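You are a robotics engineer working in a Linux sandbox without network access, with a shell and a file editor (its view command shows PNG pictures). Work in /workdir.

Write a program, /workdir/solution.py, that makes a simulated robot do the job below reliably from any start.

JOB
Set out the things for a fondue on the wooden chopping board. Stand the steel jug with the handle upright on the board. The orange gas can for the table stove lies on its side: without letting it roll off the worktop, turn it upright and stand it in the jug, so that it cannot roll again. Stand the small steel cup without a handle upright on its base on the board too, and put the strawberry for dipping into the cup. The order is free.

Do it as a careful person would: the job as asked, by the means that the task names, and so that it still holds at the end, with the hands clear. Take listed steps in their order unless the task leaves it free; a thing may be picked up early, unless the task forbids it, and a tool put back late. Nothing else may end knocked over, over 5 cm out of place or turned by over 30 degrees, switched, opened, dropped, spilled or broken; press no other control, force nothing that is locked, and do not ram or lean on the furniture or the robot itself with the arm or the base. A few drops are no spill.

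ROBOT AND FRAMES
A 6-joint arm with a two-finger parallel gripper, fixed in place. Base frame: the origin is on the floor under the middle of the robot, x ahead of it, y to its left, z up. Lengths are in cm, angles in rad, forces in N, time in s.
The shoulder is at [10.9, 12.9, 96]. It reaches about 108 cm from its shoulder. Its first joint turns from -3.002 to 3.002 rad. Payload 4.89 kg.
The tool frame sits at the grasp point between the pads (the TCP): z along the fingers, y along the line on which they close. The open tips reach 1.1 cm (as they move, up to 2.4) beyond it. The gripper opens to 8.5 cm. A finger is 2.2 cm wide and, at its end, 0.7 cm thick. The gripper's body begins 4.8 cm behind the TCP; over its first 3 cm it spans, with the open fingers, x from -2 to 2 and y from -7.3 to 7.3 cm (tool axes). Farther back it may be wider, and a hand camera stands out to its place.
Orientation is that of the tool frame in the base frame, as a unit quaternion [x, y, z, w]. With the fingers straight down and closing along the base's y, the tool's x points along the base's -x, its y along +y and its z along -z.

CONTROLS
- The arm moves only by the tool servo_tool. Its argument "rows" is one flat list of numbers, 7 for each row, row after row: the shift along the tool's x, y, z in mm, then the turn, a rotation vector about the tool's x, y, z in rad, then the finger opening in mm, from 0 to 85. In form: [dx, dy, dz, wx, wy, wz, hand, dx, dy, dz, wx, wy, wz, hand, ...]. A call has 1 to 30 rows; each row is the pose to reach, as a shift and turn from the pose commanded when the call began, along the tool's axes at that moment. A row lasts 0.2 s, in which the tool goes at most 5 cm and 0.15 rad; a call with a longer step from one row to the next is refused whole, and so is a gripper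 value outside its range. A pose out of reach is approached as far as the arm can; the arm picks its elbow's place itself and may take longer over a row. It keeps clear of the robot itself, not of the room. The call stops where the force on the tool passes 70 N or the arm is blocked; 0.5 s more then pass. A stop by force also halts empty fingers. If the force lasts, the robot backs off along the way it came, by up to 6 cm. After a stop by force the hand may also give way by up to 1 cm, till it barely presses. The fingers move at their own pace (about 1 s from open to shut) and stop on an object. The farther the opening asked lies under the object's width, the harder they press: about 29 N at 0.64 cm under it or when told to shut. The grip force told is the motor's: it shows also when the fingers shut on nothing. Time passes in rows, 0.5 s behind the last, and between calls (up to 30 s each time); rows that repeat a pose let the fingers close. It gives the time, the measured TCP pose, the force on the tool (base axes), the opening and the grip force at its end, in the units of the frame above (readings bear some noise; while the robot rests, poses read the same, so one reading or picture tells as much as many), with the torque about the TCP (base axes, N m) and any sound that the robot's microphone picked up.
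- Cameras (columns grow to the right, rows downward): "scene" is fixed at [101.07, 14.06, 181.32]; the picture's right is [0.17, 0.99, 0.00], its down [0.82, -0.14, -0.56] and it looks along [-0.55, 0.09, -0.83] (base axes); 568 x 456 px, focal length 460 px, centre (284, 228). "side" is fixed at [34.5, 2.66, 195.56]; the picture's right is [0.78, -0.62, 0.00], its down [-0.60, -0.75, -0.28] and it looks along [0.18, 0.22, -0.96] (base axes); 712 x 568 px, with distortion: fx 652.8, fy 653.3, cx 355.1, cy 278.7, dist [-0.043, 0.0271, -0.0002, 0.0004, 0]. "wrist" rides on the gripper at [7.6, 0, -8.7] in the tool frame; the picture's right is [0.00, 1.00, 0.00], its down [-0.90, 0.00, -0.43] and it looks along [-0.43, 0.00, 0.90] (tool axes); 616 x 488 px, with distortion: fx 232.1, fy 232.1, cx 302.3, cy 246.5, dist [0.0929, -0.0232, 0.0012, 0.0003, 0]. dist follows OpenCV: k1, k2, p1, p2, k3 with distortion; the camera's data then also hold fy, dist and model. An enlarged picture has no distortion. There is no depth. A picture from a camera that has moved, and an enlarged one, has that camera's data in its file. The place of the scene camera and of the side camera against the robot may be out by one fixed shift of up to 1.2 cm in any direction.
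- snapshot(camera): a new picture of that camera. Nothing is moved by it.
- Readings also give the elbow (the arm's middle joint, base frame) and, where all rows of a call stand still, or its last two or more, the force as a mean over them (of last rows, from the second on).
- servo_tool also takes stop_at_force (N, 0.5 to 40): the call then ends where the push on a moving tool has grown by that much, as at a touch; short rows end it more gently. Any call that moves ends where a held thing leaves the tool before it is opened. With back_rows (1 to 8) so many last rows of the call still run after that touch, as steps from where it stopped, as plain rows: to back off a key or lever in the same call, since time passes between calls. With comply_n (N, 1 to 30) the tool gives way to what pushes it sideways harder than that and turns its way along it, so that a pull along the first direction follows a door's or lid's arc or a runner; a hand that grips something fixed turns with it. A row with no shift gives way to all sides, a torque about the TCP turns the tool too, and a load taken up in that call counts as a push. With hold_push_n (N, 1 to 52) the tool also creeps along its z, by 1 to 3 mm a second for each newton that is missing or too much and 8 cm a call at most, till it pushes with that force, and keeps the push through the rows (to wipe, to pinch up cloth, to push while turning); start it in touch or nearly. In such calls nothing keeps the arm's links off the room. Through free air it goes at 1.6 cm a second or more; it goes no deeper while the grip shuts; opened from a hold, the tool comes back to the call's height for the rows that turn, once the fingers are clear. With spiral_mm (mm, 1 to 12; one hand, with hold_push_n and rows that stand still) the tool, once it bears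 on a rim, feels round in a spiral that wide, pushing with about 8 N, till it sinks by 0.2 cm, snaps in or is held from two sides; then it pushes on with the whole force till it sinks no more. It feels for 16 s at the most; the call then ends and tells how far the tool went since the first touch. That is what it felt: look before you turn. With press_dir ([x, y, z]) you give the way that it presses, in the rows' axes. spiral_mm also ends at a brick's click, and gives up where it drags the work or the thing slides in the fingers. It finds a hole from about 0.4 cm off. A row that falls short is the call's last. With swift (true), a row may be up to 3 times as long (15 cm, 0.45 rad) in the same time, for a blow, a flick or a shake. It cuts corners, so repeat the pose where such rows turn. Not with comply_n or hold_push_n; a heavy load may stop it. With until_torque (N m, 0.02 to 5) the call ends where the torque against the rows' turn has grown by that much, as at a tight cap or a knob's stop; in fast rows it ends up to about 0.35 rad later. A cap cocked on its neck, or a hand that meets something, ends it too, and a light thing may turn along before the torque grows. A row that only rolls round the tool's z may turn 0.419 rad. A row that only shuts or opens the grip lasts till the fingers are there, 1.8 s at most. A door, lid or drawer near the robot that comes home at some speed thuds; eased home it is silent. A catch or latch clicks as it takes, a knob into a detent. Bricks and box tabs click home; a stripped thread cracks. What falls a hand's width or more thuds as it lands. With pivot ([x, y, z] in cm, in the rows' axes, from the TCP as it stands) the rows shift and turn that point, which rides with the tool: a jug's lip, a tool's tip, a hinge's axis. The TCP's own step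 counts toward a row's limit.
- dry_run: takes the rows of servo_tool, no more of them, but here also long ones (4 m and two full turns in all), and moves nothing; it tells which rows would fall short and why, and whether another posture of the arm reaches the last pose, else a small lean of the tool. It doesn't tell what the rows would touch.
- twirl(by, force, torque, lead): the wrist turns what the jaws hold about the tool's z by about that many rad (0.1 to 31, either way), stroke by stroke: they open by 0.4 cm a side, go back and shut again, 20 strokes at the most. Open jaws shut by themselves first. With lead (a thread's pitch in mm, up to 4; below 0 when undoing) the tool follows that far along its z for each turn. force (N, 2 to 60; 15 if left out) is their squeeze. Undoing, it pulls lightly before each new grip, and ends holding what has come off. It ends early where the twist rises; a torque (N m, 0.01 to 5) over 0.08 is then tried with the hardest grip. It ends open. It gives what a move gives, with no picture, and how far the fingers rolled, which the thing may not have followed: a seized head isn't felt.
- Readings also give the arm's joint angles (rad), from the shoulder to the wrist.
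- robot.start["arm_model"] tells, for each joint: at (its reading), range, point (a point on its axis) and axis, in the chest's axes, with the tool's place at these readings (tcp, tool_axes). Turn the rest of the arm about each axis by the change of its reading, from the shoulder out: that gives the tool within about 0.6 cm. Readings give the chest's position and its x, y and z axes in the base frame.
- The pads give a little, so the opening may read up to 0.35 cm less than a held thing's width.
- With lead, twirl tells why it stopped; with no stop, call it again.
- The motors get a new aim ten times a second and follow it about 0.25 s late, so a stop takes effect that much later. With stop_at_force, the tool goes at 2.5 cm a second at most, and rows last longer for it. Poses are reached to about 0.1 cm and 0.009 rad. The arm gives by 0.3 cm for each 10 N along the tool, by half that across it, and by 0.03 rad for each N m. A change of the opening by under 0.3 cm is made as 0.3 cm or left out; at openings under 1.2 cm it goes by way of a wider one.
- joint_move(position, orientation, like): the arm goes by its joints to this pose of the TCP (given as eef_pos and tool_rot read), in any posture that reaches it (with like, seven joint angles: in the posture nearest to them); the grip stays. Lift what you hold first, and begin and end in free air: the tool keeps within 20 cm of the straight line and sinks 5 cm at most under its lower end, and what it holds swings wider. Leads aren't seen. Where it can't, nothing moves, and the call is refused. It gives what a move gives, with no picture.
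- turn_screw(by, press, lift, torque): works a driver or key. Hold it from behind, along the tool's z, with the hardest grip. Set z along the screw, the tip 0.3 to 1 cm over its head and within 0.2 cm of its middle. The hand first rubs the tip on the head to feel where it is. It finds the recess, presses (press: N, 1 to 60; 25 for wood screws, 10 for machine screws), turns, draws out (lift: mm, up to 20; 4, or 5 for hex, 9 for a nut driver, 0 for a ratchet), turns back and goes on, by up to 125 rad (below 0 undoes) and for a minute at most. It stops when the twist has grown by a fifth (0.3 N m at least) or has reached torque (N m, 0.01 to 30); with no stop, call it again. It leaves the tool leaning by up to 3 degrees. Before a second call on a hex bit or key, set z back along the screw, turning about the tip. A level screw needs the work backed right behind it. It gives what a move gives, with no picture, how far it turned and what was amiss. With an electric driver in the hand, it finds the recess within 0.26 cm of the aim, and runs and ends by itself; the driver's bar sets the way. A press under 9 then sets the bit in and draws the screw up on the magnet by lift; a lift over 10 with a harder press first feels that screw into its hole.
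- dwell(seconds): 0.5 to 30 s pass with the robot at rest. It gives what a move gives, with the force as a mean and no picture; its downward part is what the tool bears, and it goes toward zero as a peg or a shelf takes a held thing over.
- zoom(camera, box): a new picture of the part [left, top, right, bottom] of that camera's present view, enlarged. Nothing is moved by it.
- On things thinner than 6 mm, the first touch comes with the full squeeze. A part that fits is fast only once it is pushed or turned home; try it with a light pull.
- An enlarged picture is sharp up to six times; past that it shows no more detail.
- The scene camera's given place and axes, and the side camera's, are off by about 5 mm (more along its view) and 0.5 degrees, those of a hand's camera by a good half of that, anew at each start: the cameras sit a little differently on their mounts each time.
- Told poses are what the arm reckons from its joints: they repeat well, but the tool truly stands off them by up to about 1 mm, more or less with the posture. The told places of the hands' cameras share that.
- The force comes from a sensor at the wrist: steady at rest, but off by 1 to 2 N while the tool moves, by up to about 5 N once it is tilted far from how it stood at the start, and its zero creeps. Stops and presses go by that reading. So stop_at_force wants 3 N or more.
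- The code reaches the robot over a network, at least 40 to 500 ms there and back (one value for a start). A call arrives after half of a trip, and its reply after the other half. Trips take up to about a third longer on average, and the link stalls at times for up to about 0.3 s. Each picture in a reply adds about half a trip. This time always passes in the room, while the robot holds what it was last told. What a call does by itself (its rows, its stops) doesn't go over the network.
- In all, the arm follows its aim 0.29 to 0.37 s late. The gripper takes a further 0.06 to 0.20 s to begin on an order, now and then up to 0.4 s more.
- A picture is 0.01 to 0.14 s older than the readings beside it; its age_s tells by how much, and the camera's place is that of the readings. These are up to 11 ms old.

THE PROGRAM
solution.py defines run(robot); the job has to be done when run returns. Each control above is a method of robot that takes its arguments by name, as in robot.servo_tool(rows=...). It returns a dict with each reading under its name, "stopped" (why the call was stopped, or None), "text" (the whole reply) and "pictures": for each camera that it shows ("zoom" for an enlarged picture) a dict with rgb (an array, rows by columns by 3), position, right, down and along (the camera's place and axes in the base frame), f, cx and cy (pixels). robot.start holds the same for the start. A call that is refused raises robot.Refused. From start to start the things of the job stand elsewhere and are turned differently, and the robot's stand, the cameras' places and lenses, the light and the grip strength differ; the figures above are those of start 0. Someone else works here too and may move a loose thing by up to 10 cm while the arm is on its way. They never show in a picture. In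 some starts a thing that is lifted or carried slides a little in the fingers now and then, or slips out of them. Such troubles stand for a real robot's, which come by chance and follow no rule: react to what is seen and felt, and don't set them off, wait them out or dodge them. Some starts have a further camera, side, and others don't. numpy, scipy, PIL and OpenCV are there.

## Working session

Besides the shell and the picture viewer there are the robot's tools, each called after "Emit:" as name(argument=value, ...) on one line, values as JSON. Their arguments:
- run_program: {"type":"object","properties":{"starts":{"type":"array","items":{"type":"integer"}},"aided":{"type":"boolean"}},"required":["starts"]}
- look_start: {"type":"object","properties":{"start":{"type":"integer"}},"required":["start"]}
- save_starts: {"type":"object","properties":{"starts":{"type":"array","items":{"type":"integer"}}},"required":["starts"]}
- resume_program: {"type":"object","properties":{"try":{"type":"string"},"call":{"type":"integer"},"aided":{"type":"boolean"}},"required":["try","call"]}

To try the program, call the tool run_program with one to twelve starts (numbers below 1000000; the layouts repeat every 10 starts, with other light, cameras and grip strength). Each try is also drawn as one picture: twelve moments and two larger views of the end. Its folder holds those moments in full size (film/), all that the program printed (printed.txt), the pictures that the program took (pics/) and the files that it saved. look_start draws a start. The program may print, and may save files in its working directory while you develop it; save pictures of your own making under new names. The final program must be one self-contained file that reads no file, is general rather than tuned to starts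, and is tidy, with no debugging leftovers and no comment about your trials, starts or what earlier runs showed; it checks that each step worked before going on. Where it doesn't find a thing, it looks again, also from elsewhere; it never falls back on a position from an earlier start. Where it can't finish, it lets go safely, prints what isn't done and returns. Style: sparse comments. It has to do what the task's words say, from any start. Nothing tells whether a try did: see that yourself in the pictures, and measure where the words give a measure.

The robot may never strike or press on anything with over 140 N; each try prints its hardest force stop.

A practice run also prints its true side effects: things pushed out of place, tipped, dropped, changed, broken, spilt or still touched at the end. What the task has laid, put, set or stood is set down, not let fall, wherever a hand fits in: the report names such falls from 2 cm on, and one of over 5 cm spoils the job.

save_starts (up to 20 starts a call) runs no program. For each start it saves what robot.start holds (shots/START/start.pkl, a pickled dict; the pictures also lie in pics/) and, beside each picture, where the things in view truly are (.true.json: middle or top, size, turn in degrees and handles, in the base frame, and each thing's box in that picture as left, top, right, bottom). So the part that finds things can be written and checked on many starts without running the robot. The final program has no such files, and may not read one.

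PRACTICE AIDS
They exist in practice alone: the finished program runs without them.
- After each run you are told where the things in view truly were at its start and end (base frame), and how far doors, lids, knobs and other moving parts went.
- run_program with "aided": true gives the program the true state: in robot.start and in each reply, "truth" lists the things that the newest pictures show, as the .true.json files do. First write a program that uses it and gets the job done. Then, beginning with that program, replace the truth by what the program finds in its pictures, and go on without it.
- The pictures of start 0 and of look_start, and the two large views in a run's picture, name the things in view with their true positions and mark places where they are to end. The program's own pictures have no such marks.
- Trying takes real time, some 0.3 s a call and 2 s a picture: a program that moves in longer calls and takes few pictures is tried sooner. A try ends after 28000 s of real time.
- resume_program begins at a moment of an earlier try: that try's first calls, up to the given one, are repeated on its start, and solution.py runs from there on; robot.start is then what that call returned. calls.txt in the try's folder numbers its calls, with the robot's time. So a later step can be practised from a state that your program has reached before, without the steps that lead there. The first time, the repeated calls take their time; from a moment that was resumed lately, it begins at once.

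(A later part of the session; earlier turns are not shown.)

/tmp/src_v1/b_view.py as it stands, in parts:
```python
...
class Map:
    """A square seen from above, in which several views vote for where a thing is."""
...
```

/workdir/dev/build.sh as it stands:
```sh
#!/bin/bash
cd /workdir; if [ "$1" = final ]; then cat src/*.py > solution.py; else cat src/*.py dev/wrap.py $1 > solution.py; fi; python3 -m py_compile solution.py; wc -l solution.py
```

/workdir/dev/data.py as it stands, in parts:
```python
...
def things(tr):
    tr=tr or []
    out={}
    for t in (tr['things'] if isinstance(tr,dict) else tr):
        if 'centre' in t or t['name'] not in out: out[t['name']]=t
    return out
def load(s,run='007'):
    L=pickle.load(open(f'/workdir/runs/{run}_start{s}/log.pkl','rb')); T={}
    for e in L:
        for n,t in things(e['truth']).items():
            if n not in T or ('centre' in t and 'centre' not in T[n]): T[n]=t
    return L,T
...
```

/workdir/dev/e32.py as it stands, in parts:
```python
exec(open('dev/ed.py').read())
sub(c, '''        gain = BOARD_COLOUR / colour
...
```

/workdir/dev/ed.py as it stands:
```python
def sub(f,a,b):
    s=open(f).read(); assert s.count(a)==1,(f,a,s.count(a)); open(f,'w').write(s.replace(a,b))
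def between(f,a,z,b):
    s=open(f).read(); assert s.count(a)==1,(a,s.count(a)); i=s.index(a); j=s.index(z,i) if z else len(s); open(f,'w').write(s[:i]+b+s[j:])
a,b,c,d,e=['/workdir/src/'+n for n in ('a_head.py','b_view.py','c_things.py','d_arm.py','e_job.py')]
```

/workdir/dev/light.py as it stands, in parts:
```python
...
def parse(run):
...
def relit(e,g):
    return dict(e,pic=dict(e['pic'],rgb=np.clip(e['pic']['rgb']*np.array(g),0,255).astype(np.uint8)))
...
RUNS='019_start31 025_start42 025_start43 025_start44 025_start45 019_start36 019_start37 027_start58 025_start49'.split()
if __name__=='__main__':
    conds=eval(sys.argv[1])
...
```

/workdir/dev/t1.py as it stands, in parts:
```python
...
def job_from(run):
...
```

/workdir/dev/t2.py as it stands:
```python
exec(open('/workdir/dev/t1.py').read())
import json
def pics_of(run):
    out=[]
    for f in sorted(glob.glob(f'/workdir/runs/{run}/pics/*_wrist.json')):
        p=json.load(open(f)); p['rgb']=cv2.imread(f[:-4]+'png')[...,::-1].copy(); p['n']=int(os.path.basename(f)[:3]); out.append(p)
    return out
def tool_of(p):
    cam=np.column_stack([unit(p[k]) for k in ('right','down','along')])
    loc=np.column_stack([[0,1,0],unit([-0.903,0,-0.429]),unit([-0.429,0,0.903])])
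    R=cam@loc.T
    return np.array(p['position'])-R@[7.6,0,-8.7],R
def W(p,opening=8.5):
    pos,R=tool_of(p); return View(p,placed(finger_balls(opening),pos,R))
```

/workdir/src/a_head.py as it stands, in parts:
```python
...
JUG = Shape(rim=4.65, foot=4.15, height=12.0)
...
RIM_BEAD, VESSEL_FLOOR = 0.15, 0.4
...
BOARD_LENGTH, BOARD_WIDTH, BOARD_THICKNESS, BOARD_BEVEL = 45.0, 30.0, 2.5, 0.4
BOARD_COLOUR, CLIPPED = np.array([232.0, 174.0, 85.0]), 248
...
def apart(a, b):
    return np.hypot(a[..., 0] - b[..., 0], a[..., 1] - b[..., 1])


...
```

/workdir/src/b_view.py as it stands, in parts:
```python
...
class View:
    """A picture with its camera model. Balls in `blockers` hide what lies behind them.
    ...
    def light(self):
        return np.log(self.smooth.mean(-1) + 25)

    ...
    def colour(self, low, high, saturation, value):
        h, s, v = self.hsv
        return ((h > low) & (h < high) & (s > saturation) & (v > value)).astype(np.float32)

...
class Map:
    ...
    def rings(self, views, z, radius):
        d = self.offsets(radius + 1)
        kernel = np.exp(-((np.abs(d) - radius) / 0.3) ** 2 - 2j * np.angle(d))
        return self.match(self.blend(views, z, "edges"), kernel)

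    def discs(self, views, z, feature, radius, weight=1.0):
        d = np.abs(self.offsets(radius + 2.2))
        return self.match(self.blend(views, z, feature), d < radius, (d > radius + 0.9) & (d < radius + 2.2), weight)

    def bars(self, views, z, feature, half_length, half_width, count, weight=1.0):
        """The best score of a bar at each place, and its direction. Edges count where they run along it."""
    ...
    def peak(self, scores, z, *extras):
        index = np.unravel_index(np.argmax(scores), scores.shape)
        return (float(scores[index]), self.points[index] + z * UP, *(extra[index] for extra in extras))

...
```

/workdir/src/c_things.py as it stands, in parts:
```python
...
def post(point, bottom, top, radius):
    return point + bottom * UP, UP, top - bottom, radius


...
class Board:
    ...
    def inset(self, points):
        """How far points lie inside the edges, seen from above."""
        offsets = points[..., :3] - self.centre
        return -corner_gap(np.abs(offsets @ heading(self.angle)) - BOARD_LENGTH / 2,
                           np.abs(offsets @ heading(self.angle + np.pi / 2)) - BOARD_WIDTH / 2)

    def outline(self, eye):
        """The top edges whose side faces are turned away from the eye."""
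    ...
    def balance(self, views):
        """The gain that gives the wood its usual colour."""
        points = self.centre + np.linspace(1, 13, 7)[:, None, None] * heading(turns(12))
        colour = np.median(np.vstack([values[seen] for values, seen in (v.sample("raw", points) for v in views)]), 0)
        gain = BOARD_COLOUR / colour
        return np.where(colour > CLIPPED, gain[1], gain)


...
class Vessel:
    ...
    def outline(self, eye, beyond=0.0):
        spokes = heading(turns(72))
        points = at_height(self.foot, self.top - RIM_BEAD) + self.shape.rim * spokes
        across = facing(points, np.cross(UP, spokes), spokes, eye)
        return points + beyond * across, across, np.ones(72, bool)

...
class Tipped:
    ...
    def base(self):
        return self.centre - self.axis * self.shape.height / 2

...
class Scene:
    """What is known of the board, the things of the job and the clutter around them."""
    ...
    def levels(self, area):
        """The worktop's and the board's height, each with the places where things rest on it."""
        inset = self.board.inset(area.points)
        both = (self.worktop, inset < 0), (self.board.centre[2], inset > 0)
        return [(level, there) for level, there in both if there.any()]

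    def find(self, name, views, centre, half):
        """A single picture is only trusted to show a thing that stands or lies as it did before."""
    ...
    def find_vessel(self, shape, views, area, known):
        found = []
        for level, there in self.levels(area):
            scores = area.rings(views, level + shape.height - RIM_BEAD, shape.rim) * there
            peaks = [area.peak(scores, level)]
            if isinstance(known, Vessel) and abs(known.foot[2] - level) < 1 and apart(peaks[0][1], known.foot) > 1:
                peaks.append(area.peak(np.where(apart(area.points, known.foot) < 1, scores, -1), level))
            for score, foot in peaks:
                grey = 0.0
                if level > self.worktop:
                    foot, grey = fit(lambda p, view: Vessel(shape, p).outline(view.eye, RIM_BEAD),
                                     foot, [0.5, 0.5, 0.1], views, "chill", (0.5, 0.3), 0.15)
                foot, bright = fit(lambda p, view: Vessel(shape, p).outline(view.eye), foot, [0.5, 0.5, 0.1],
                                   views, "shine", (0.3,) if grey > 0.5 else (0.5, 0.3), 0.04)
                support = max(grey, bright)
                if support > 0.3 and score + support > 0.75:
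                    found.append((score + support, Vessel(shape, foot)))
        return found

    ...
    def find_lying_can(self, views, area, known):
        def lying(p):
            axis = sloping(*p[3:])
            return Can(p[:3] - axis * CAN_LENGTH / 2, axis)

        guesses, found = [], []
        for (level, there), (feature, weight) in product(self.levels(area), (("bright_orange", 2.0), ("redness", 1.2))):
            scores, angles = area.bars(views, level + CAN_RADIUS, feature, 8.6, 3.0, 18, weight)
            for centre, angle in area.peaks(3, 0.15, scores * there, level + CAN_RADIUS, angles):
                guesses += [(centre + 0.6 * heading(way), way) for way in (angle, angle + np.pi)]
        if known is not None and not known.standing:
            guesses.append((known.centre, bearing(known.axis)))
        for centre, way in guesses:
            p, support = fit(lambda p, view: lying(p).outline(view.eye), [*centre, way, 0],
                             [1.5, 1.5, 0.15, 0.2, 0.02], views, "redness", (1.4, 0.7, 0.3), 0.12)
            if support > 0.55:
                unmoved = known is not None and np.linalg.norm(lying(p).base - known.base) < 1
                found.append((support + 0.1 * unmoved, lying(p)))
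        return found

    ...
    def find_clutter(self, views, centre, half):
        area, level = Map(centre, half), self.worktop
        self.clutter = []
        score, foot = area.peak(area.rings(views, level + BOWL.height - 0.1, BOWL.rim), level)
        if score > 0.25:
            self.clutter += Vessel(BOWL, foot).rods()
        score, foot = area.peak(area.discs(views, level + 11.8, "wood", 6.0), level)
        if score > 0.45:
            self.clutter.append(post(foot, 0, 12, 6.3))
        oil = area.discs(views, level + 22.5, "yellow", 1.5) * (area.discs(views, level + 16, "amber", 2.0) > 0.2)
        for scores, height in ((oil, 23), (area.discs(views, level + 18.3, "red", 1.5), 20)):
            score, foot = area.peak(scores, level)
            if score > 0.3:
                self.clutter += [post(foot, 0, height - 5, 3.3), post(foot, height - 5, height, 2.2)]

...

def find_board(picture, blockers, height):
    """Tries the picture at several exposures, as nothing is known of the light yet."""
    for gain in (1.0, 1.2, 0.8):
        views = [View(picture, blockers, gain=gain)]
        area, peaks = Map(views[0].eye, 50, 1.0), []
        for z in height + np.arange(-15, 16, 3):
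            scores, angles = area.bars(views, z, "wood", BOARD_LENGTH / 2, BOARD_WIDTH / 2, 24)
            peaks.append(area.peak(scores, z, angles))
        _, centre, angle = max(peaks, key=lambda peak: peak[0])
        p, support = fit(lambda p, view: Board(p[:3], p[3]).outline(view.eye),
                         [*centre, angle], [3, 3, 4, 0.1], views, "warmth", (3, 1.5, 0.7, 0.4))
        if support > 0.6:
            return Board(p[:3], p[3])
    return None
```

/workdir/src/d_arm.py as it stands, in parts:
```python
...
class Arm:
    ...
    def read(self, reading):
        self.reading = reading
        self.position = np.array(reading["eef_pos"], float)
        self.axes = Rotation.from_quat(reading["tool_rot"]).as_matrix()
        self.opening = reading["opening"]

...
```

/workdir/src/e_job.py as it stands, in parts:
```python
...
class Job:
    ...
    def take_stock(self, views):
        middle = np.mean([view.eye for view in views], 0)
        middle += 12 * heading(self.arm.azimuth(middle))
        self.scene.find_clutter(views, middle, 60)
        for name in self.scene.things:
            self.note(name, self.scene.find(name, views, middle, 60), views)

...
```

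```bash
cd /workdir && cat > dev/e33.py <<'EOF'
exec(open('dev/ed.py').read())
sub(c, '''        for (level, there), (feature, weight) in product(self.levels(area), (("bright_orange", 2.0), ("redness", 1.2))):
''', '''        looks = ("bright_orange", 2.0), ("orange_or_wood", 1.5)
        for (level, there), (feature, weight) in product(self.levels(area), looks):
''')
between(c, '''        oil = area.discs(''', '''                self.clutter += [post(foot, 0, height - 5''', '''        oil = area.discs(views, level + 15.5, "amber", 2.4, 0.5) + area.discs(views, level + 22.5, "yellow", 1.5) / 2
        soy = area.discs(views, level + 18.3, "red", 1.5)
        for scores, least, height in ((oil, 0.7, 23), (soy, 0.3, 20)):
            score, foot = area.peak(scores, level)
            if score > least:
''')
EOF
python3 dev/e33.py; export OMP_NUM_THREADS=1 OPENBLAS_NUM_THREADS=1; time python3 dev/light.py "[(230,(1,1)),(260,(1,1)),(200,(1.12,0.88)),(220,(0.88,1.15))]" sc
```

```text
019_start31 [219. 182.  97.] 230 (1, 1) 
019_start31 [219. 182.  97.] 260 (1, 1) jug@79:None jug@80:None
019_start31 [219. 182.  97.] 200 (1.12, 0.88) 
019_start31 [219. 182.  97.] 220 (0.88, 1.15) 
025_start42 [223. 163.  80.] 230 (1, 1) 
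025_start42 [223. 163.  80.] 260 (1, 1) lost[88. 40.]
025_start42 [223. 163.  80.] 200 (1.12, 0.88) 
025_start42 [223. 163.  80.] 220 (0.88, 1.15) 
025_start43 [204. 167.  84.] 230 (1, 1) 
025_start43 [204. 167.  84.] 260 (1, 1) 
025_start43 [204. 167.  84.] 200 (1.12, 0.88) 
025_start43 [204. 167.  84.] 220 (0.88, 1.15) 
025_start44 [212. 148.  66.] 230 (1, 1) 
025_start44 [212. 148.  66.] 260 (1, 1) cup@35:0.5 cup@36:0.4
025_start44 [212. 148.  66.] 200 (1.12, 0.88) 
025_start44 [212. 148.  66.] 220 (0.88, 1.15) 
025_start45 [216. 152.  70.] 230 (1, 1) 
025_start45 [216. 152.  70.] 260 (1, 1) 
025_start45 [216. 152.  70.] 200 (1.12, 0.88) 
025_start45 [216. 152.  70.] 220 (0.88, 1.15) 
019_start36 [218. 167.  84.] 230 (1, 1) 
019_start36 [218. 167.  84.] 260 (1, 1) 
019_start36 [218. 167.  84.] 200 (1.12, 0.88) 
019_start36 [218. 167.  84.] 220 (0.88, 1.15) berry@35:None
019_start37 [207. 154.  71.] 230 (1, 1) jug@17:None
019_start37 [207. 154.  71.] 260 (1, 1) jug@17:None
019_start37 [207. 154.  71.] 200 (1.12, 0.88) gauge+0.05
019_start37 [207. 154.  71.] 220 (0.88, 1.15) 
027_start58 [210. 154.  73.] 230 (1, 1) can@20:None can@28:0.8 can@29:0.7
027_start58 [210. 154.  73.] 260 (1, 1) can@20:23.5 can@28:1.9 can@29:1.4
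027_start58 [210. 154.  73.] 200 (1.12, 0.88) can@28:0.8 can@29:0.4
027_start58 [210. 154.  73.] 220 (0.88, 1.15) can@20:None can@28:1.1 can@29:0.9
025_start49 [212. 180.  97.] 230 (1, 1) 
025_start49 [212. 180.  97.] 260 (1, 1) lost[100.  36.]
025_start49 [212. 180.  97.] 200 (1.12, 0.88) 
025_start49 [212. 180.  97.] 220 (0.88, 1.15) BOARD
real	6m46.222s
user	6m14.778s
sys	0m32.957s
```

```bash
cd /workdir && cat > dev/h24.py <<'EOF'
exec(open('dev/light.py').read().split("if __name__")[0])
_f=fit
def fit(*a,**k):
    r=_f(*a,**k)
    if VERB: print('   fit',a[4],np.round(a[1],2),r[0],round(r[1],2))
    return r
VERB=0; ims=[]
for run,i,green,k in (('019_start37',17,230,(1,1,1)),('019_start31',79,260,(1,1,1)),('025_start49',0,220,(.88,1,1.15)),('019_start36',35,220,(.88,1,1.15))):
    VERB=0;job,L,T=job_from(run); sc=job.scene; mount=job.arm.mount; base=BOARD_COLOUR/job.arm.gain
    g=green/base[1]*np.array(k); G=sc.board.balance([V(relit(L[j],g),mount) for j in range(1,7)]); VERB=1
    v=V(relit(L[i],g),mount,gain=G); ims.append(np.clip(v.smooth,0,255).astype(np.uint8)[...,::-1])
    if i==0: print(find_board(v.picture,v.blockers,93),sc.board); continue
    ev=[x for x in parse(run) if x[0]=='sight' and x[2]==i]
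    for _,n,_,th in ev: sc.things[n]=th
    for _,n,_,th in ev:
        if n=='can': continue
        print(run,n,th); print(sc.find(n,[v],th.centre,13)); print(sc.find(n,[V(L[i],mount,gain=job.arm.gain)],th.centre,13))
        if n=='jug':
            A=Map(th.centre,13); print([A.peak(A.rings([w],th.top-RIM_BEAD,JUG.rim),0) for w in (v,V(L[i],mount))])
cv2.imwrite('v/h24.png',np.vstack([np.hstack(ims[:2]),np.hstack(ims[2:])]))
EOF
export OMP_NUM_THREADS=1 OPENBLAS_NUM_THREADS=1; python3 dev/h24.py
```

```text
019_start37 jug V([35.76 42.02 92.98] hNone)
   fit shine [23.01 29.02 90.48] [23.01 29.02 90.48] 0.0
   fit chill [36.01 42.27 92.98] [35.87 42.34 92.98] 0.26
   fit shine [35.87 42.34 92.98] [35.74 42.04 92.98] 0.28
None
   fit shine [23.01 29.02 90.48] [23.01 29.02 90.48] 0.0
   fit chill [36.01 42.27 92.98] [35.89 42.07 92.99] 0.62
   fit shine [35.89 42.07 92.99] [35.76 42.01 92.99] 0.25
V([35.76 42.01 92.99] hNone)
[(0.7960293102188902, array([36.01, 42.27,  0.  ])), (0.7851240829571127, array([36.01, 42.27,  0.  ]))]
019_start31 jug V([45.11 26.27 93.  ] hNone)
   fit shine [57.11 16.52 90.49] [57.11 16.52 90.49] 0.0
   fit chill [45.36 26.27 92.99] [45.22 26.52 92.99] 0.26
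   fit shine [45.22 26.52 92.99] [45.14 26.45 92.99] 0.19
None
   fit shine [57.11 16.52 90.49] [57.11 16.52 90.49] 0.0
   fit chill [45.36 26.27 92.99] [45.35 26.3  92.99] 0.49
   fit shine [45.35 26.3  92.99] [45.08 26.19 92.99] 0.25
V([45.08 26.19 92.99] hNone)
[(0.7068604568236315, array([45.36, 26.27,  0.  ])), (0.7108402723628192, array([45.36, 26.27,  0.  ]))]
   fit warmth [29.98 41.93 78.    1.18] [26.27 44.33 67.9   1.19] 0.75
Board(centre=array([26.27, 44.33, 67.9 ]), angle=np.float64(1.1920835814677908)) Board(centre=array([40.78, 34.77, 93.04]), angle=2.7618978808853862)
019_start36 jug V([52.03 34.71 92.95] hNone)
   fit shine [65.03 47.71 90.45] [65.03 47.71 90.45] 0.0
   fit chill [52.53 34.71 92.95] [52.13 34.72 92.95] 0.6
   fit shine [52.13 34.72 92.95] [52.02 34.71 92.95] 0.26
V([52.02 34.71 92.95] hNone)
   fit shine [65.03 47.71 90.45] [65.03 47.71 90.45] 0.0
   fit chill [52.53 34.71 92.95] [52.31 34.76 92.95] 0.62
   fit shine [52.31 34.76 92.95] [52.05 34.71 92.94] 0.26
V([52.05 34.71 92.94] hNone)
[(0.6180251612090051, array([52.53, 34.71,  0.  ])), (0.6162933340114329, array([52.53, 34.71,  0.  ]))]
019_start36 cup V([35.14 40.53 92.93] hNone)
   fit shine [25.39 52.78 90.45] [25.39 52.78 90.45] 0.0
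   fit chill [35.14 40.78 92.95] [35.12 40.65 92.93] 1.0
   fit shine [35.12 40.65 92.93] [35.14 40.53 92.94] 0.62
V([35.14 40.53 92.94] hNone)
   fit shine [25.39 52.78 90.45] [25.39 52.78 90.45] 0.0
   fit chill [35.14 40.78 92.95] [35.11 40.66 92.92] 1.0
   fit shine [35.11 40.66 92.92] [35.14 40.53 92.93] 0.61
V([35.14 40.53 92.93] hNone)
019_start36 berry Berry(centre=array([35.14, 40.53, 94.73]), angle=0.0)
None
Berry(centre=array([35.14, 40.53, 94.73]), angle=0.0)
```

View /workdir/v/h24.png

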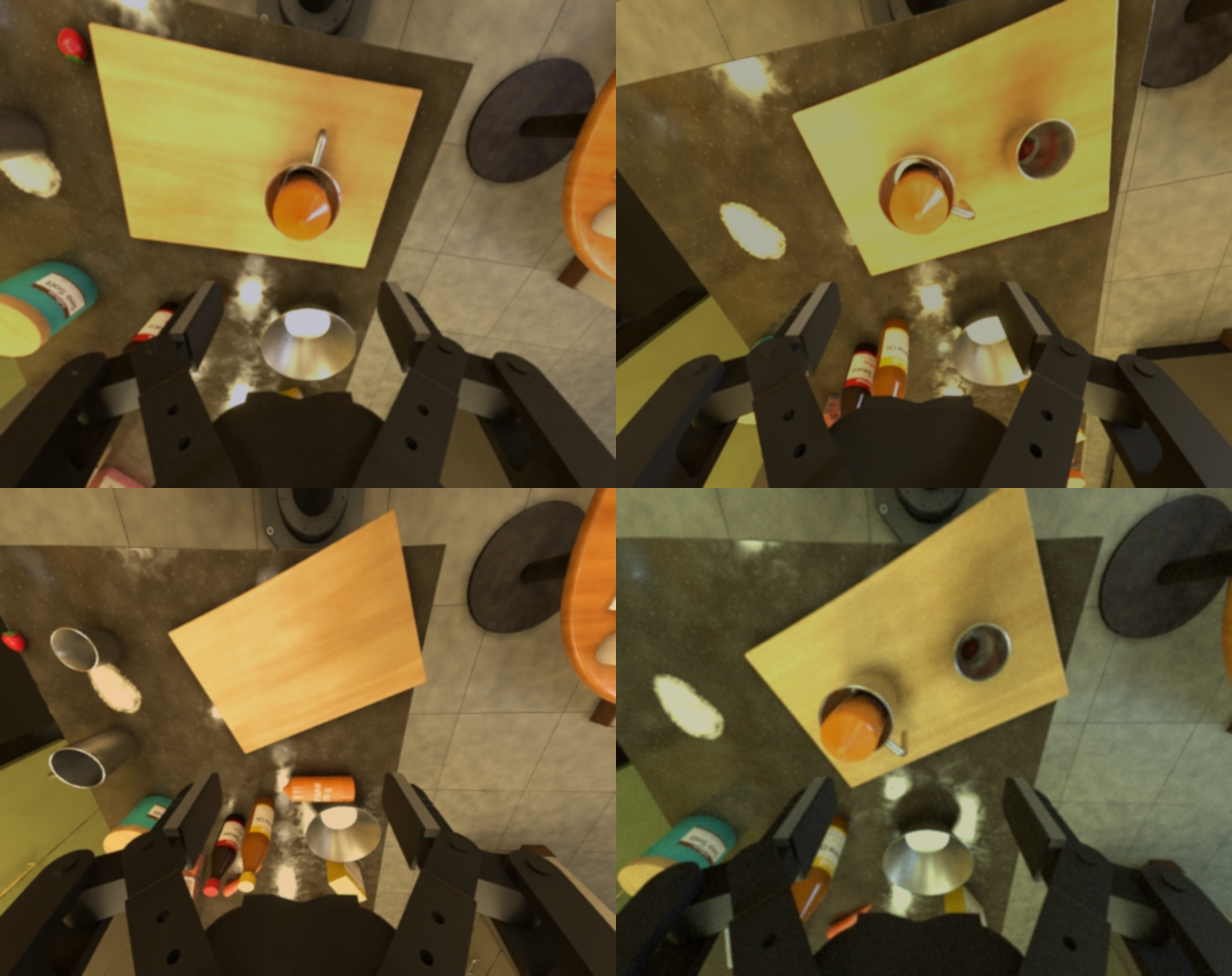

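```bash
cd /workdir && cat > dev/e34.py <<'EOF'
exec(open('dev/ed.py').read())
sub(c, '''        return np.where(colour > CLIPPED, gain[1], gain)
''', '''        return gain[1] if colour.max() > CLIPPED else gain
''')
sub(c, 'if support > 0.3 and score + support > 0.75:', 'if support > 0.2 and score + support > (0.75 if support > 0.3 else 0.9):')
between(c, 'def find_board(picture, blockers, height):', None, '''def find_board(picture, blockers, height):
    """Tries the picture at several exposures, as nothing is known of the light yet."""
    area, peaks = Map(picture["position"], 50, 1.0), []
    for view in (View(picture, blockers, gain=gain) for gain in (0.8, 1.0, 1.25)):
        for z in height + np.arange(-15, 16, 3):
            scores, angles = area.bars([view], z, "wood", BOARD_LENGTH / 2, BOARD_WIDTH / 2, 24)
            peaks.append((*area.peak(scores, z, angles), view))
    _, centre, angle, view = max(peaks, key=lambda peak: peak[0])
    p, support = fit(lambda p, view: Board(p[:3], p[3]).outline(view.eye),
                     [*centre, angle], [3, 3, 4, 0.1], [view], "warmth", (3, 1.5, 0.7, 0.4))
    return Board(p[:3], p[3]) if support > 0.6 and np.linalg.norm(p[:3] - centre) < 7 else None
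''')
EOF
python3 dev/e34.py; cat > dev/h25.py <<'EOF'
exec(open('dev/light.py').read().split("if __name__")[0])
store=pickle.load(open('v/h20.pkl','rb'))
B={0:(37,32.8,-37),1:(39.7,31.2,-38),2:(28.2,38.4,-50),3:(31.1,35.9,-43),4:(33.0,36.4,-33),5:(32.4,37.3,130),6:(44.9,37.1,-18),7:(40.9,36.5,136),8:(30.0,33.0,-37),9:(40.8,34.7,-22)}
TR={0:[(69.6,28.6),(48.9,54.9),(76.4,8.5),(65.9,3.6)],1:[(81.7,20.2),(61,46.5),(67.2,10.4),(83.8,2.6)],2:[(58.2,44.9),(49.5,65),(73.7,16.3),(55.1,25.1)],3:[(75.5,31.6),(51.3,46.1),(83.3,20.3),(57.7,5.8)],4:[(73.2,20.3),(52.9,54.6),(66.4,8.6),(50.1,-2.8)],5:[(70.2,29.2),(49.5,55.6),(71.8,-.7),(60.8,-2.9)],6:[(88,28),(67.3,54.3),(88.7,8.3),(67.7,7.1)],7:[(85.1,12),(50.1,56.1),(67,11.6),(50.7,9.6)],8:[(62.3,28.4),(41.6,54.7),(67.2,13.6),(53.1,-5.4)],9:[(86.7,16.9),(61.5,60.5),(67.7,4.9),(78.9,-7.2)]}
def first(run,n):
    P=[]
    for f in sorted(glob.glob(f'/workdir/runs/{run}/pics/*_wrist.json'))[:n]:
        p=json.load(open(f)); p['rgb']=cv2.imread(f[:-4]+'png')[...,::-1].copy(); P.append(p)
    return P
for s,run in store.items():
    P=first(run,8); l=s%10; out=[]
    for g in ((1,1,1),)+(((.75,.75,.75),(1.15,1.3,1.5),(1.45,1.3,1.15)) if 40<s<50 else ()):
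        v=W(dict(P[1],rgb=np.clip(P[1]['rgb']*np.array(g),0,255).astype(np.uint8))); t=time.process_time(); b=find_board(v.picture,v.blockers,93); t=time.process_time()-t
        out.append(None if b is None else round(float(np.linalg.norm(b.centre-[*B[l][:2],92.9])),1))
        if g==(1,1,1): board=b; G1=b.balance([v])
    class R: start=pickle.load(open(f'/workdir/shots/{l}/start.pkl','rb'))
    job=Job(R); job.scene=Scene(board); vs=[W(p) for p in P[2:8]]
    job.take_stock([View(v.picture,v.blockers,gain=G1) for v in vs])
    err=[None if t_ is None else round(float(apart(t_.centre,np.array(x))),1) for t_,x in zip(job.scene.things.values(),TR[l])]
    print(s,out,'%.1fs'%t,np.round(G1,2),np.round(board.balance(vs),2),err,[type(x).__name__[0] for x in job.scene.things.values()],len(job.scene.clutter),flush=True)
EOF
export OMP_NUM_THREADS=1 OPENBLAS_NUM_THREADS=1; time python3 dev/h25.py
```

```text
0 [0.5] 1.1s [0.94 0.94 0.91] [1.06 1.07 1.08] [0.4, 0.4, 0.3, 0.3] ['V', 'C', 'V', 'B'] 13
1 [0.8] 1.2s 0.87 [0.95 0.91 0.87] [0.2, 0.2, 0.2, 0.4] ['V', 'C', 'V', 'B'] 13
2 [0.6] 1.2s [0.94 0.96 0.96] 0.96 [0.4, 0.5, 0.5, 0.2] ['V', 'C', 'V', 'B'] 13
4 [0.5] 1.2s [1.02 1.01 1.03] [1.04 1.02 1.06] [0.1, 0.2, 0.3, 0.3] ['V', 'C', 'V', 'B'] 13
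6 [0.7] 1.2s 0.71 0.77 [0.3, 0.3, 0.4, 0.3] ['V', 'C', 'V', 'B'] 13
7 [0.6] 0.9s [1.01 1.04 1.09] [1.08 1.12 1.18] [0.5, 0.5, 0.5, 0.5] ['V', 'C', 'V', 'B'] 13
8 [0.3] 1.0s [0.94 0.91 0.87] [0.96 0.9  0.86] [0.2, 0.2, 0.3, 0.4] ['V', 'C', 'V', 'B'] 13
9 [0.5] 1.1s [1.08 1.05 0.99] [1.07 1.03 0.98] [0.2, 0.3, 0.4, 0.6] ['V', 'C', 'V', 'B'] 13
20 [0.2] 1.2s 0.91 0.91 [0.0, 0.1, 0.1, 0.1] ['V', 'C', 'V', 'B'] 13
22 [0.2] 1.2s 0.96 [0.97 1.   1.06] [0.2, 0.2, 0.2, 0.2] ['V', 'C', 'V', 'B'] 13
26 [0.6] 1.1s [0.94 0.96 1.02] [0.94 0.97 1.04] [0.1, 0.3, 0.1, 0.4] ['V', 'C', 'V', 'B'] 13
27 [0.5] 1.1s 0.95 [1.02 1.06 1.09] [0.5, 0.5, 0.5, 0.4] ['V', 'C', 'V', 'B'] 13
28 [1.0] 1.2s [0.96 0.97 0.98] [0.96 0.98 1.  ] [0.8, 0.9, 0.7, 0.6] ['V', 'C', 'V', 'B'] 13
29 [0.5] 1.3s 0.87 0.85 [0.5, 0.5, 0.5, 0.6] ['V', 'C', 'V', 'B'] 13
30 [0.8] 1.1s 0.76 0.79 [0.6, 0.6, 0.7, 0.4] ['V', 'C', 'V', 'B'] 13
31 [0.4] 1.1s [0.98 0.89 0.78] [1.06 0.96 0.88] [0.3, 0.3, 0.3, 0.1] ['V', 'C', 'V', 'B'] 13
32 [0.8] 1.0s [1.01 1.03 1.03] [1.17 1.19 1.22] [0.2, 0.3, 0.2, 0.2] ['V', 'C', 'V', 'B'] 13
33 [0.5] 1.2s [0.95 0.98 1.01] [0.96 1.   1.05] [0.3, 0.2, 0.3, 0.2] ['V', 'C', 'V', 'B'] 13
34 [0.5] 1.1s 0.92 [1.03 1.06 1.1 ] [0.3, 0.3, 0.3, 0.1] ['V', 'C', 'V', 'B'] 13
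36 [0.6] 1.1s [0.98 0.95 0.91] [1.07 1.05 1.02] [0.4, 0.4, 0.4, 0.3] ['V', 'C', 'V', 'B'] 13
37 [0.6] 1.2s [1.04 1.05 1.09] [1.12 1.13 1.19] [0.5, 0.3, 0.4, 0.4] ['V', 'C', 'V', 'B'] 13
38 [0.4] 1.2s [1.03 1.02 1.02] [0.95 0.95 0.96] [0.4, 0.4, 0.4, 0.4] ['V', 'C', 'V', 'B'] 13
39 [0.4] 1.2s 0.85 0.87 [0.4, 0.3, 0.3, 0.5] ['V', 'C', 'V', 'B'] 13
40 [0.6] 1.4s 0.84 0.76 [0.6, 0.5, 0.5, 0.7] ['V', 'C', 'V', 'B'] 13
41 [0.2, 0.2, 0.4, 0.5] 1.1s [0.97 0.96 0.97] [0.97 0.98 1.02] [0.4, 0.4, 0.3, 0.2] ['V', 'C', 'V', 'B'] 13
42 [0.5, 0.5, 0.6, 0.8] 1.0s [1.03 1.04 1.02] [1.04 1.07 1.06] [0.5, 0.6, 0.4, 0.4] ['V', 'C', 'V', 'B'] 13
43 [0.4, 0.4, 0.6, 0.6] 1.2s [1.03 0.95 0.9 ] [1.14 1.04 1.01] [0.3, 0.4, 0.3, 0.5] ['V', 'C', 'V', 'B'] 13
44 [0.4, 0.4, 0.4, 0.6] 1.0s [1.06 1.14 1.24] [1.09 1.18 1.3 ] [0.3, 0.4, 0.4, 0.1] ['V', 'C', 'V', 'B'] 13
45 [0.5, 0.5, 0.5, 0.7] 1.1s [1.03 1.09 1.13] [1.11 1.17 1.25] [0.4, 0.5, 0.4, 0.6] ['V', 'C', 'V', 'B'] 13
46 [0.7, 0.7, 1.1, 1.1] 1.0s [0.98 0.9  0.79] [0.98 0.95 0.91] [0.1, 0.1, 0.2, 0.0] ['V', 'C', 'V', 'B'] 13
47 [0.3, 0.3, 0.4, 0.6] 0.9s [0.97 1.   1.02] [1.01 1.04 1.07] [0.3, 0.4, 0.2, 0.3] ['V', 'C', 'V', 'B'] 13
48 [0.7, 0.7, 0.9, 0.9] 1.2s [0.99 0.99 0.95] [0.95 0.99 1.01] [0.5, 0.6, 0.5, 0.3] ['V', 'C', 'V', 'B'] 13
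49 [0.3, 0.3, None, 0.4] 1.2s [1.11 0.96 0.81] [1.1  0.96 0.87] [0.4, 0.4, 0.3, 0.2] ['V', 'C', 'V', 'B'] 13
54 [0.6] 1.0s [0.99 1.01 1.03] [1.   1.02 1.06] [0.5, 0.5, 0.5, 0.6] ['V', 'C', 'V', 'B'] 13
58 [0.5] 1.1s [1.1  1.12 1.14] [1.11 1.13 1.17] [0.4, 0.4, 0.3, 0.4] ['V', 'C', 'V', 'B'] 13
60 [0.6] 1.1s 0.85 0.87 [0.5, 0.6, 0.5, 0.5] ['V', 'C', 'V', 'B'] 13
61 [0.2] 1.1s [1.04 1.04 1.06] [1.   1.   1.02] [0.2, 0.1, 0.2, 0.1] ['V', 'C', 'V', 'B'] 13
62 [0.5] 1.0s 0.68 0.77 [0.5, 0.4, 0.4, 0.2] ['V', 'C', 'V', 'B'] 13
63 [0.2] 1.0s 0.9 [1.04 1.03 0.94] [0.1, 0.1, 0.1, 0.2] ['V', 'C', 'V', 'B'] 13
64 [0.4] 1.1s [1.09 1.14 1.17] [0.96 1.01 1.03] [0.1, 0.1, 0.1, 0.3] ['V', 'C', 'V', 'B'] 13
65 [0.6] 1.0s [1.16 1.18 1.2 ] [1.09 1.11 1.13] [0.6, 0.6, 0.4, 0.3] ['V', 'C', 'V', 'B'] 13
66 [0.4] 1.0s 0.9 0.92 [0.6, 0.5, 0.6, 0.3] ['V', 'C', 'V', 'B'] 13
67 [0.6] 1.2s 0.88 0.93 [0.4, 0.3, 0.2, 0.3] ['V', 'C', 'V', 'B'] 13
68 [0.6] 1.0s [0.97 1.02 1.04] [1.02 1.07 1.09] [0.4, 0.4, 0.7, 0.8] ['V', 'C', 'V', 'B'] 13
69 [0.2] 1.1s 0.9 [0.95 0.97 1.03] [0.2, 0.2, 0.1, 0.1] ['V', 'C', 'V', 'B'] 13
real	6m23.462s
user	5m37.512s
sys	0m36.988s
```

```bash
cd /workdir && cat > dev/h26.py <<'EOF'
exec(open('dev/light.py').read().split("if __name__")[0])
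def V_(s): return s
runs='016_start22 017_start27 018_start28 019_start32 019_start33 020_start33 021_start33 021_start30 024_start34 025_start33 025_start49 026_start43 026_start45 026_start49'.split()
for run in runs:
    txt=[l for l in open(f'runs/{run}/log.txt') if 'fit ' not in l]; pics=[]; S=[]
    for l in txt:
        m=re.search(r'snapshot pic (\d+)',l)
        if m: pics.append(int(m[1]))
        if l.startswith('< take_stock') and pics[-1]>14: S.append((pics[-6:],l))
    if not S: continue
    job,L,T=job_from(run); sc=job.scene; mount=job.arm.mount; base=BOARD_COLOUR/job.arm.gain
    for idx,l in S[:2]:
        if min(L[i]['p'][2] for i in idx)<125: continue
        tr={}
        for i in idx:
            for n,t in things(L[i]['truth']).items():
                if 'centre' in t: tr[n]=np.array(t['centre'])
        res=[]
        for green in (None,235):
            g=1 if green is None else green/base[1]; G=sc.board.balance([V(relit(L[j],g),mount) for j in range(1,7)])
            sc.things=dict.fromkeys(sc.things); job.take_stock([V(relit(L[i],g),mount,gain=G) for i in idx]); o=[]
            for k,n in (('jug','steel jug'),('can','butane cartridge'),('cup','steel cup'),('berry','strawberry')):
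                t=sc.things[k]
                o.append('None' if t is None else type(t).__name__[0]+('s' if k=='can' and t.standing else '')+('b' if sc.board.inset(t.centre)>0 else '')+(':%.1f'%np.linalg.norm(t.centre-tr[n]) if n in tr else ':?'))
            res.append(' '.join(o))
        print(run,idx[0],' | '.join(res),flush=True)
EOF
export OMP_NUM_THREADS=1 OPENBLAS_NUM_THREADS=1; time python3 dev/h26.py
```

```text
Traceback (most recent call last):
  File "/workdir/dev/h26.py", line 11, in <module>
    job,L,T=job_from(run); sc=job.scene; mount=job.arm.mount; base=BOARD_COLOUR/job.arm.gain
            ~~~~~~~~^^^^^
  File "<string>", line 19, in job_from
TypeError: 'NoneType' object is not subscriptable

real	0m2.909s
user	0m1.944s
sys	0m0.207s
```

```bash
cd /workdir && sed -i "s/^runs='016_start22 017_start27 /runs='/" dev/h26.py && sed -i "s/    if not S: continue/    if not S or 'calibrate (Board' not in ''.join(txt): continue/" dev/h26.py; export OMP_NUM_THREADS=1 OPENBLAS_NUM_THREADS=1; time python3 dev/h26.py
```

```text
019_start33 12 T:2.3 C:0.1 V:0.1 B:0.4 | T:2.3 C:0.1 V:0.1 B:0.4
019_start33 18 None C:0.1 V:0.1 B:0.3 | None C:0.1 V:0.1 B:0.4
021_start33 15 Vb:2.2 C:0.1 V:0.1 B:0.4 | Vb:2.2 C:0.4 V:0.1 B:0.4
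021_start33 21 Vb:2.2 C:0.2 V:0.2 B:0.3 | Vb:2.2 C:0.4 V:0.2 B:0.4
021_start30 15 Vb:2.0 C:0.2 V:0.2 B:0.5 | Vb:2.0 C:0.3 V:0.2 B:0.5
024_start34 16 Tb:2.0 C:0.1 V:0.1 B:0.5 | Tb:2.0 C:0.3 V:0.1 B:0.5
024_start34 40 Tb:2.0 C:0.1 Vb:0.2 Bb:0.6 | Tb:2.0 C:0.4 Vb:0.2 Bb:0.5
025_start33 15 Vb:2.1 C:0.0 V:0.1 B:0.4 | Vb:2.1 C:0.1 V:0.1 B:0.4
025_start33 24 Vb:2.1 C:0.1 V:0.1 B:0.4 | Vb:2.1 C:0.2 V:0.1 B:0.4
025_start49 21 Vb:2.2 Csb:0.2 V:0.2 B:0.6 | Vb:2.3 Csb:0.4 V:0.2 B:0.6
026_start43 11 T:2.0 C:0.1 V:0.1 B:0.4 | T:2.0 C:0.3 V:0.1 B:0.4
026_start45 11 V:2.0 C:0.1 T:0.2 B:0.3 | V:2.0 C:0.2 T:0.2 B:0.3
026_start49 11 T:2.2 C:0.2 V:0.2 B:0.5 | T:2.2 C:0.2 V:0.2 B:0.5
026_start49 25 Vb:2.1 C:0.1 V:0.2 B:0.5 | Vb:2.1 C:0.2 V:0.2 B:0.5
real	8m21.960s
user	7m58.092s
sys	0m23.182s
```

```bash
cd /workdir && export OMP_NUM_THREADS=1 OPENBLAS_NUM_THREADS=1; time python3 dev/light.py "[(175,(1,1)),(235,(1,1))]" c; python3 dev/mock.py 0 5 0.4 | tail -3; awk 'length>120{print FILENAME": "FNR": "length}' src/*.py; dev/build.sh final
```

```text
019_start31 [219. 182.  97.] 175 (1, 1) 
019_start31 [219. 182.  97.] 235 (1, 1) jug@80:None
025_start42 [223. 163.  80.] 175 (1, 1) 
025_start42 [223. 163.  80.] 235 (1, 1) 
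025_start43 [204. 167.  84.] 175 (1, 1) 
025_start43 [204. 167.  84.] 235 (1, 1) 
025_start44 [212. 148.  66.] 175 (1, 1) 
025_start44 [212. 148.  66.] 235 (1, 1) 
025_start45 [216. 152.  70.] 175 (1, 1) 
025_start45 [216. 152.  70.] 235 (1, 1) 
019_start36 [218. 167.  84.] 175 (1, 1) 
019_start36 [218. 167.  84.] 235 (1, 1) 
019_start37 [207. 154.  71.] 175 (1, 1) 
019_start37 [207. 154.  71.] 235 (1, 1) 
027_start58 [210. 154.  73.] 175 (1, 1) 
027_start58 [210. 154.  73.] 235 (1, 1) can@20:None can@28:1.5 can@29:0.6
025_start49 [212. 180.  97.] 175 (1, 1) 
025_start49 [212. 180.  97.] 235 (1, 1) 
0 False 144 9s jug; can(move); can; cup; berry; slip berry -> [43. 30. 95.]; no room to grasp the berry@place_berry/home_in/home_in x7
ok 4 of 5
1754 solution.py
real	1m29.825s
user	1m25.019s
sys	0m6.331s
```

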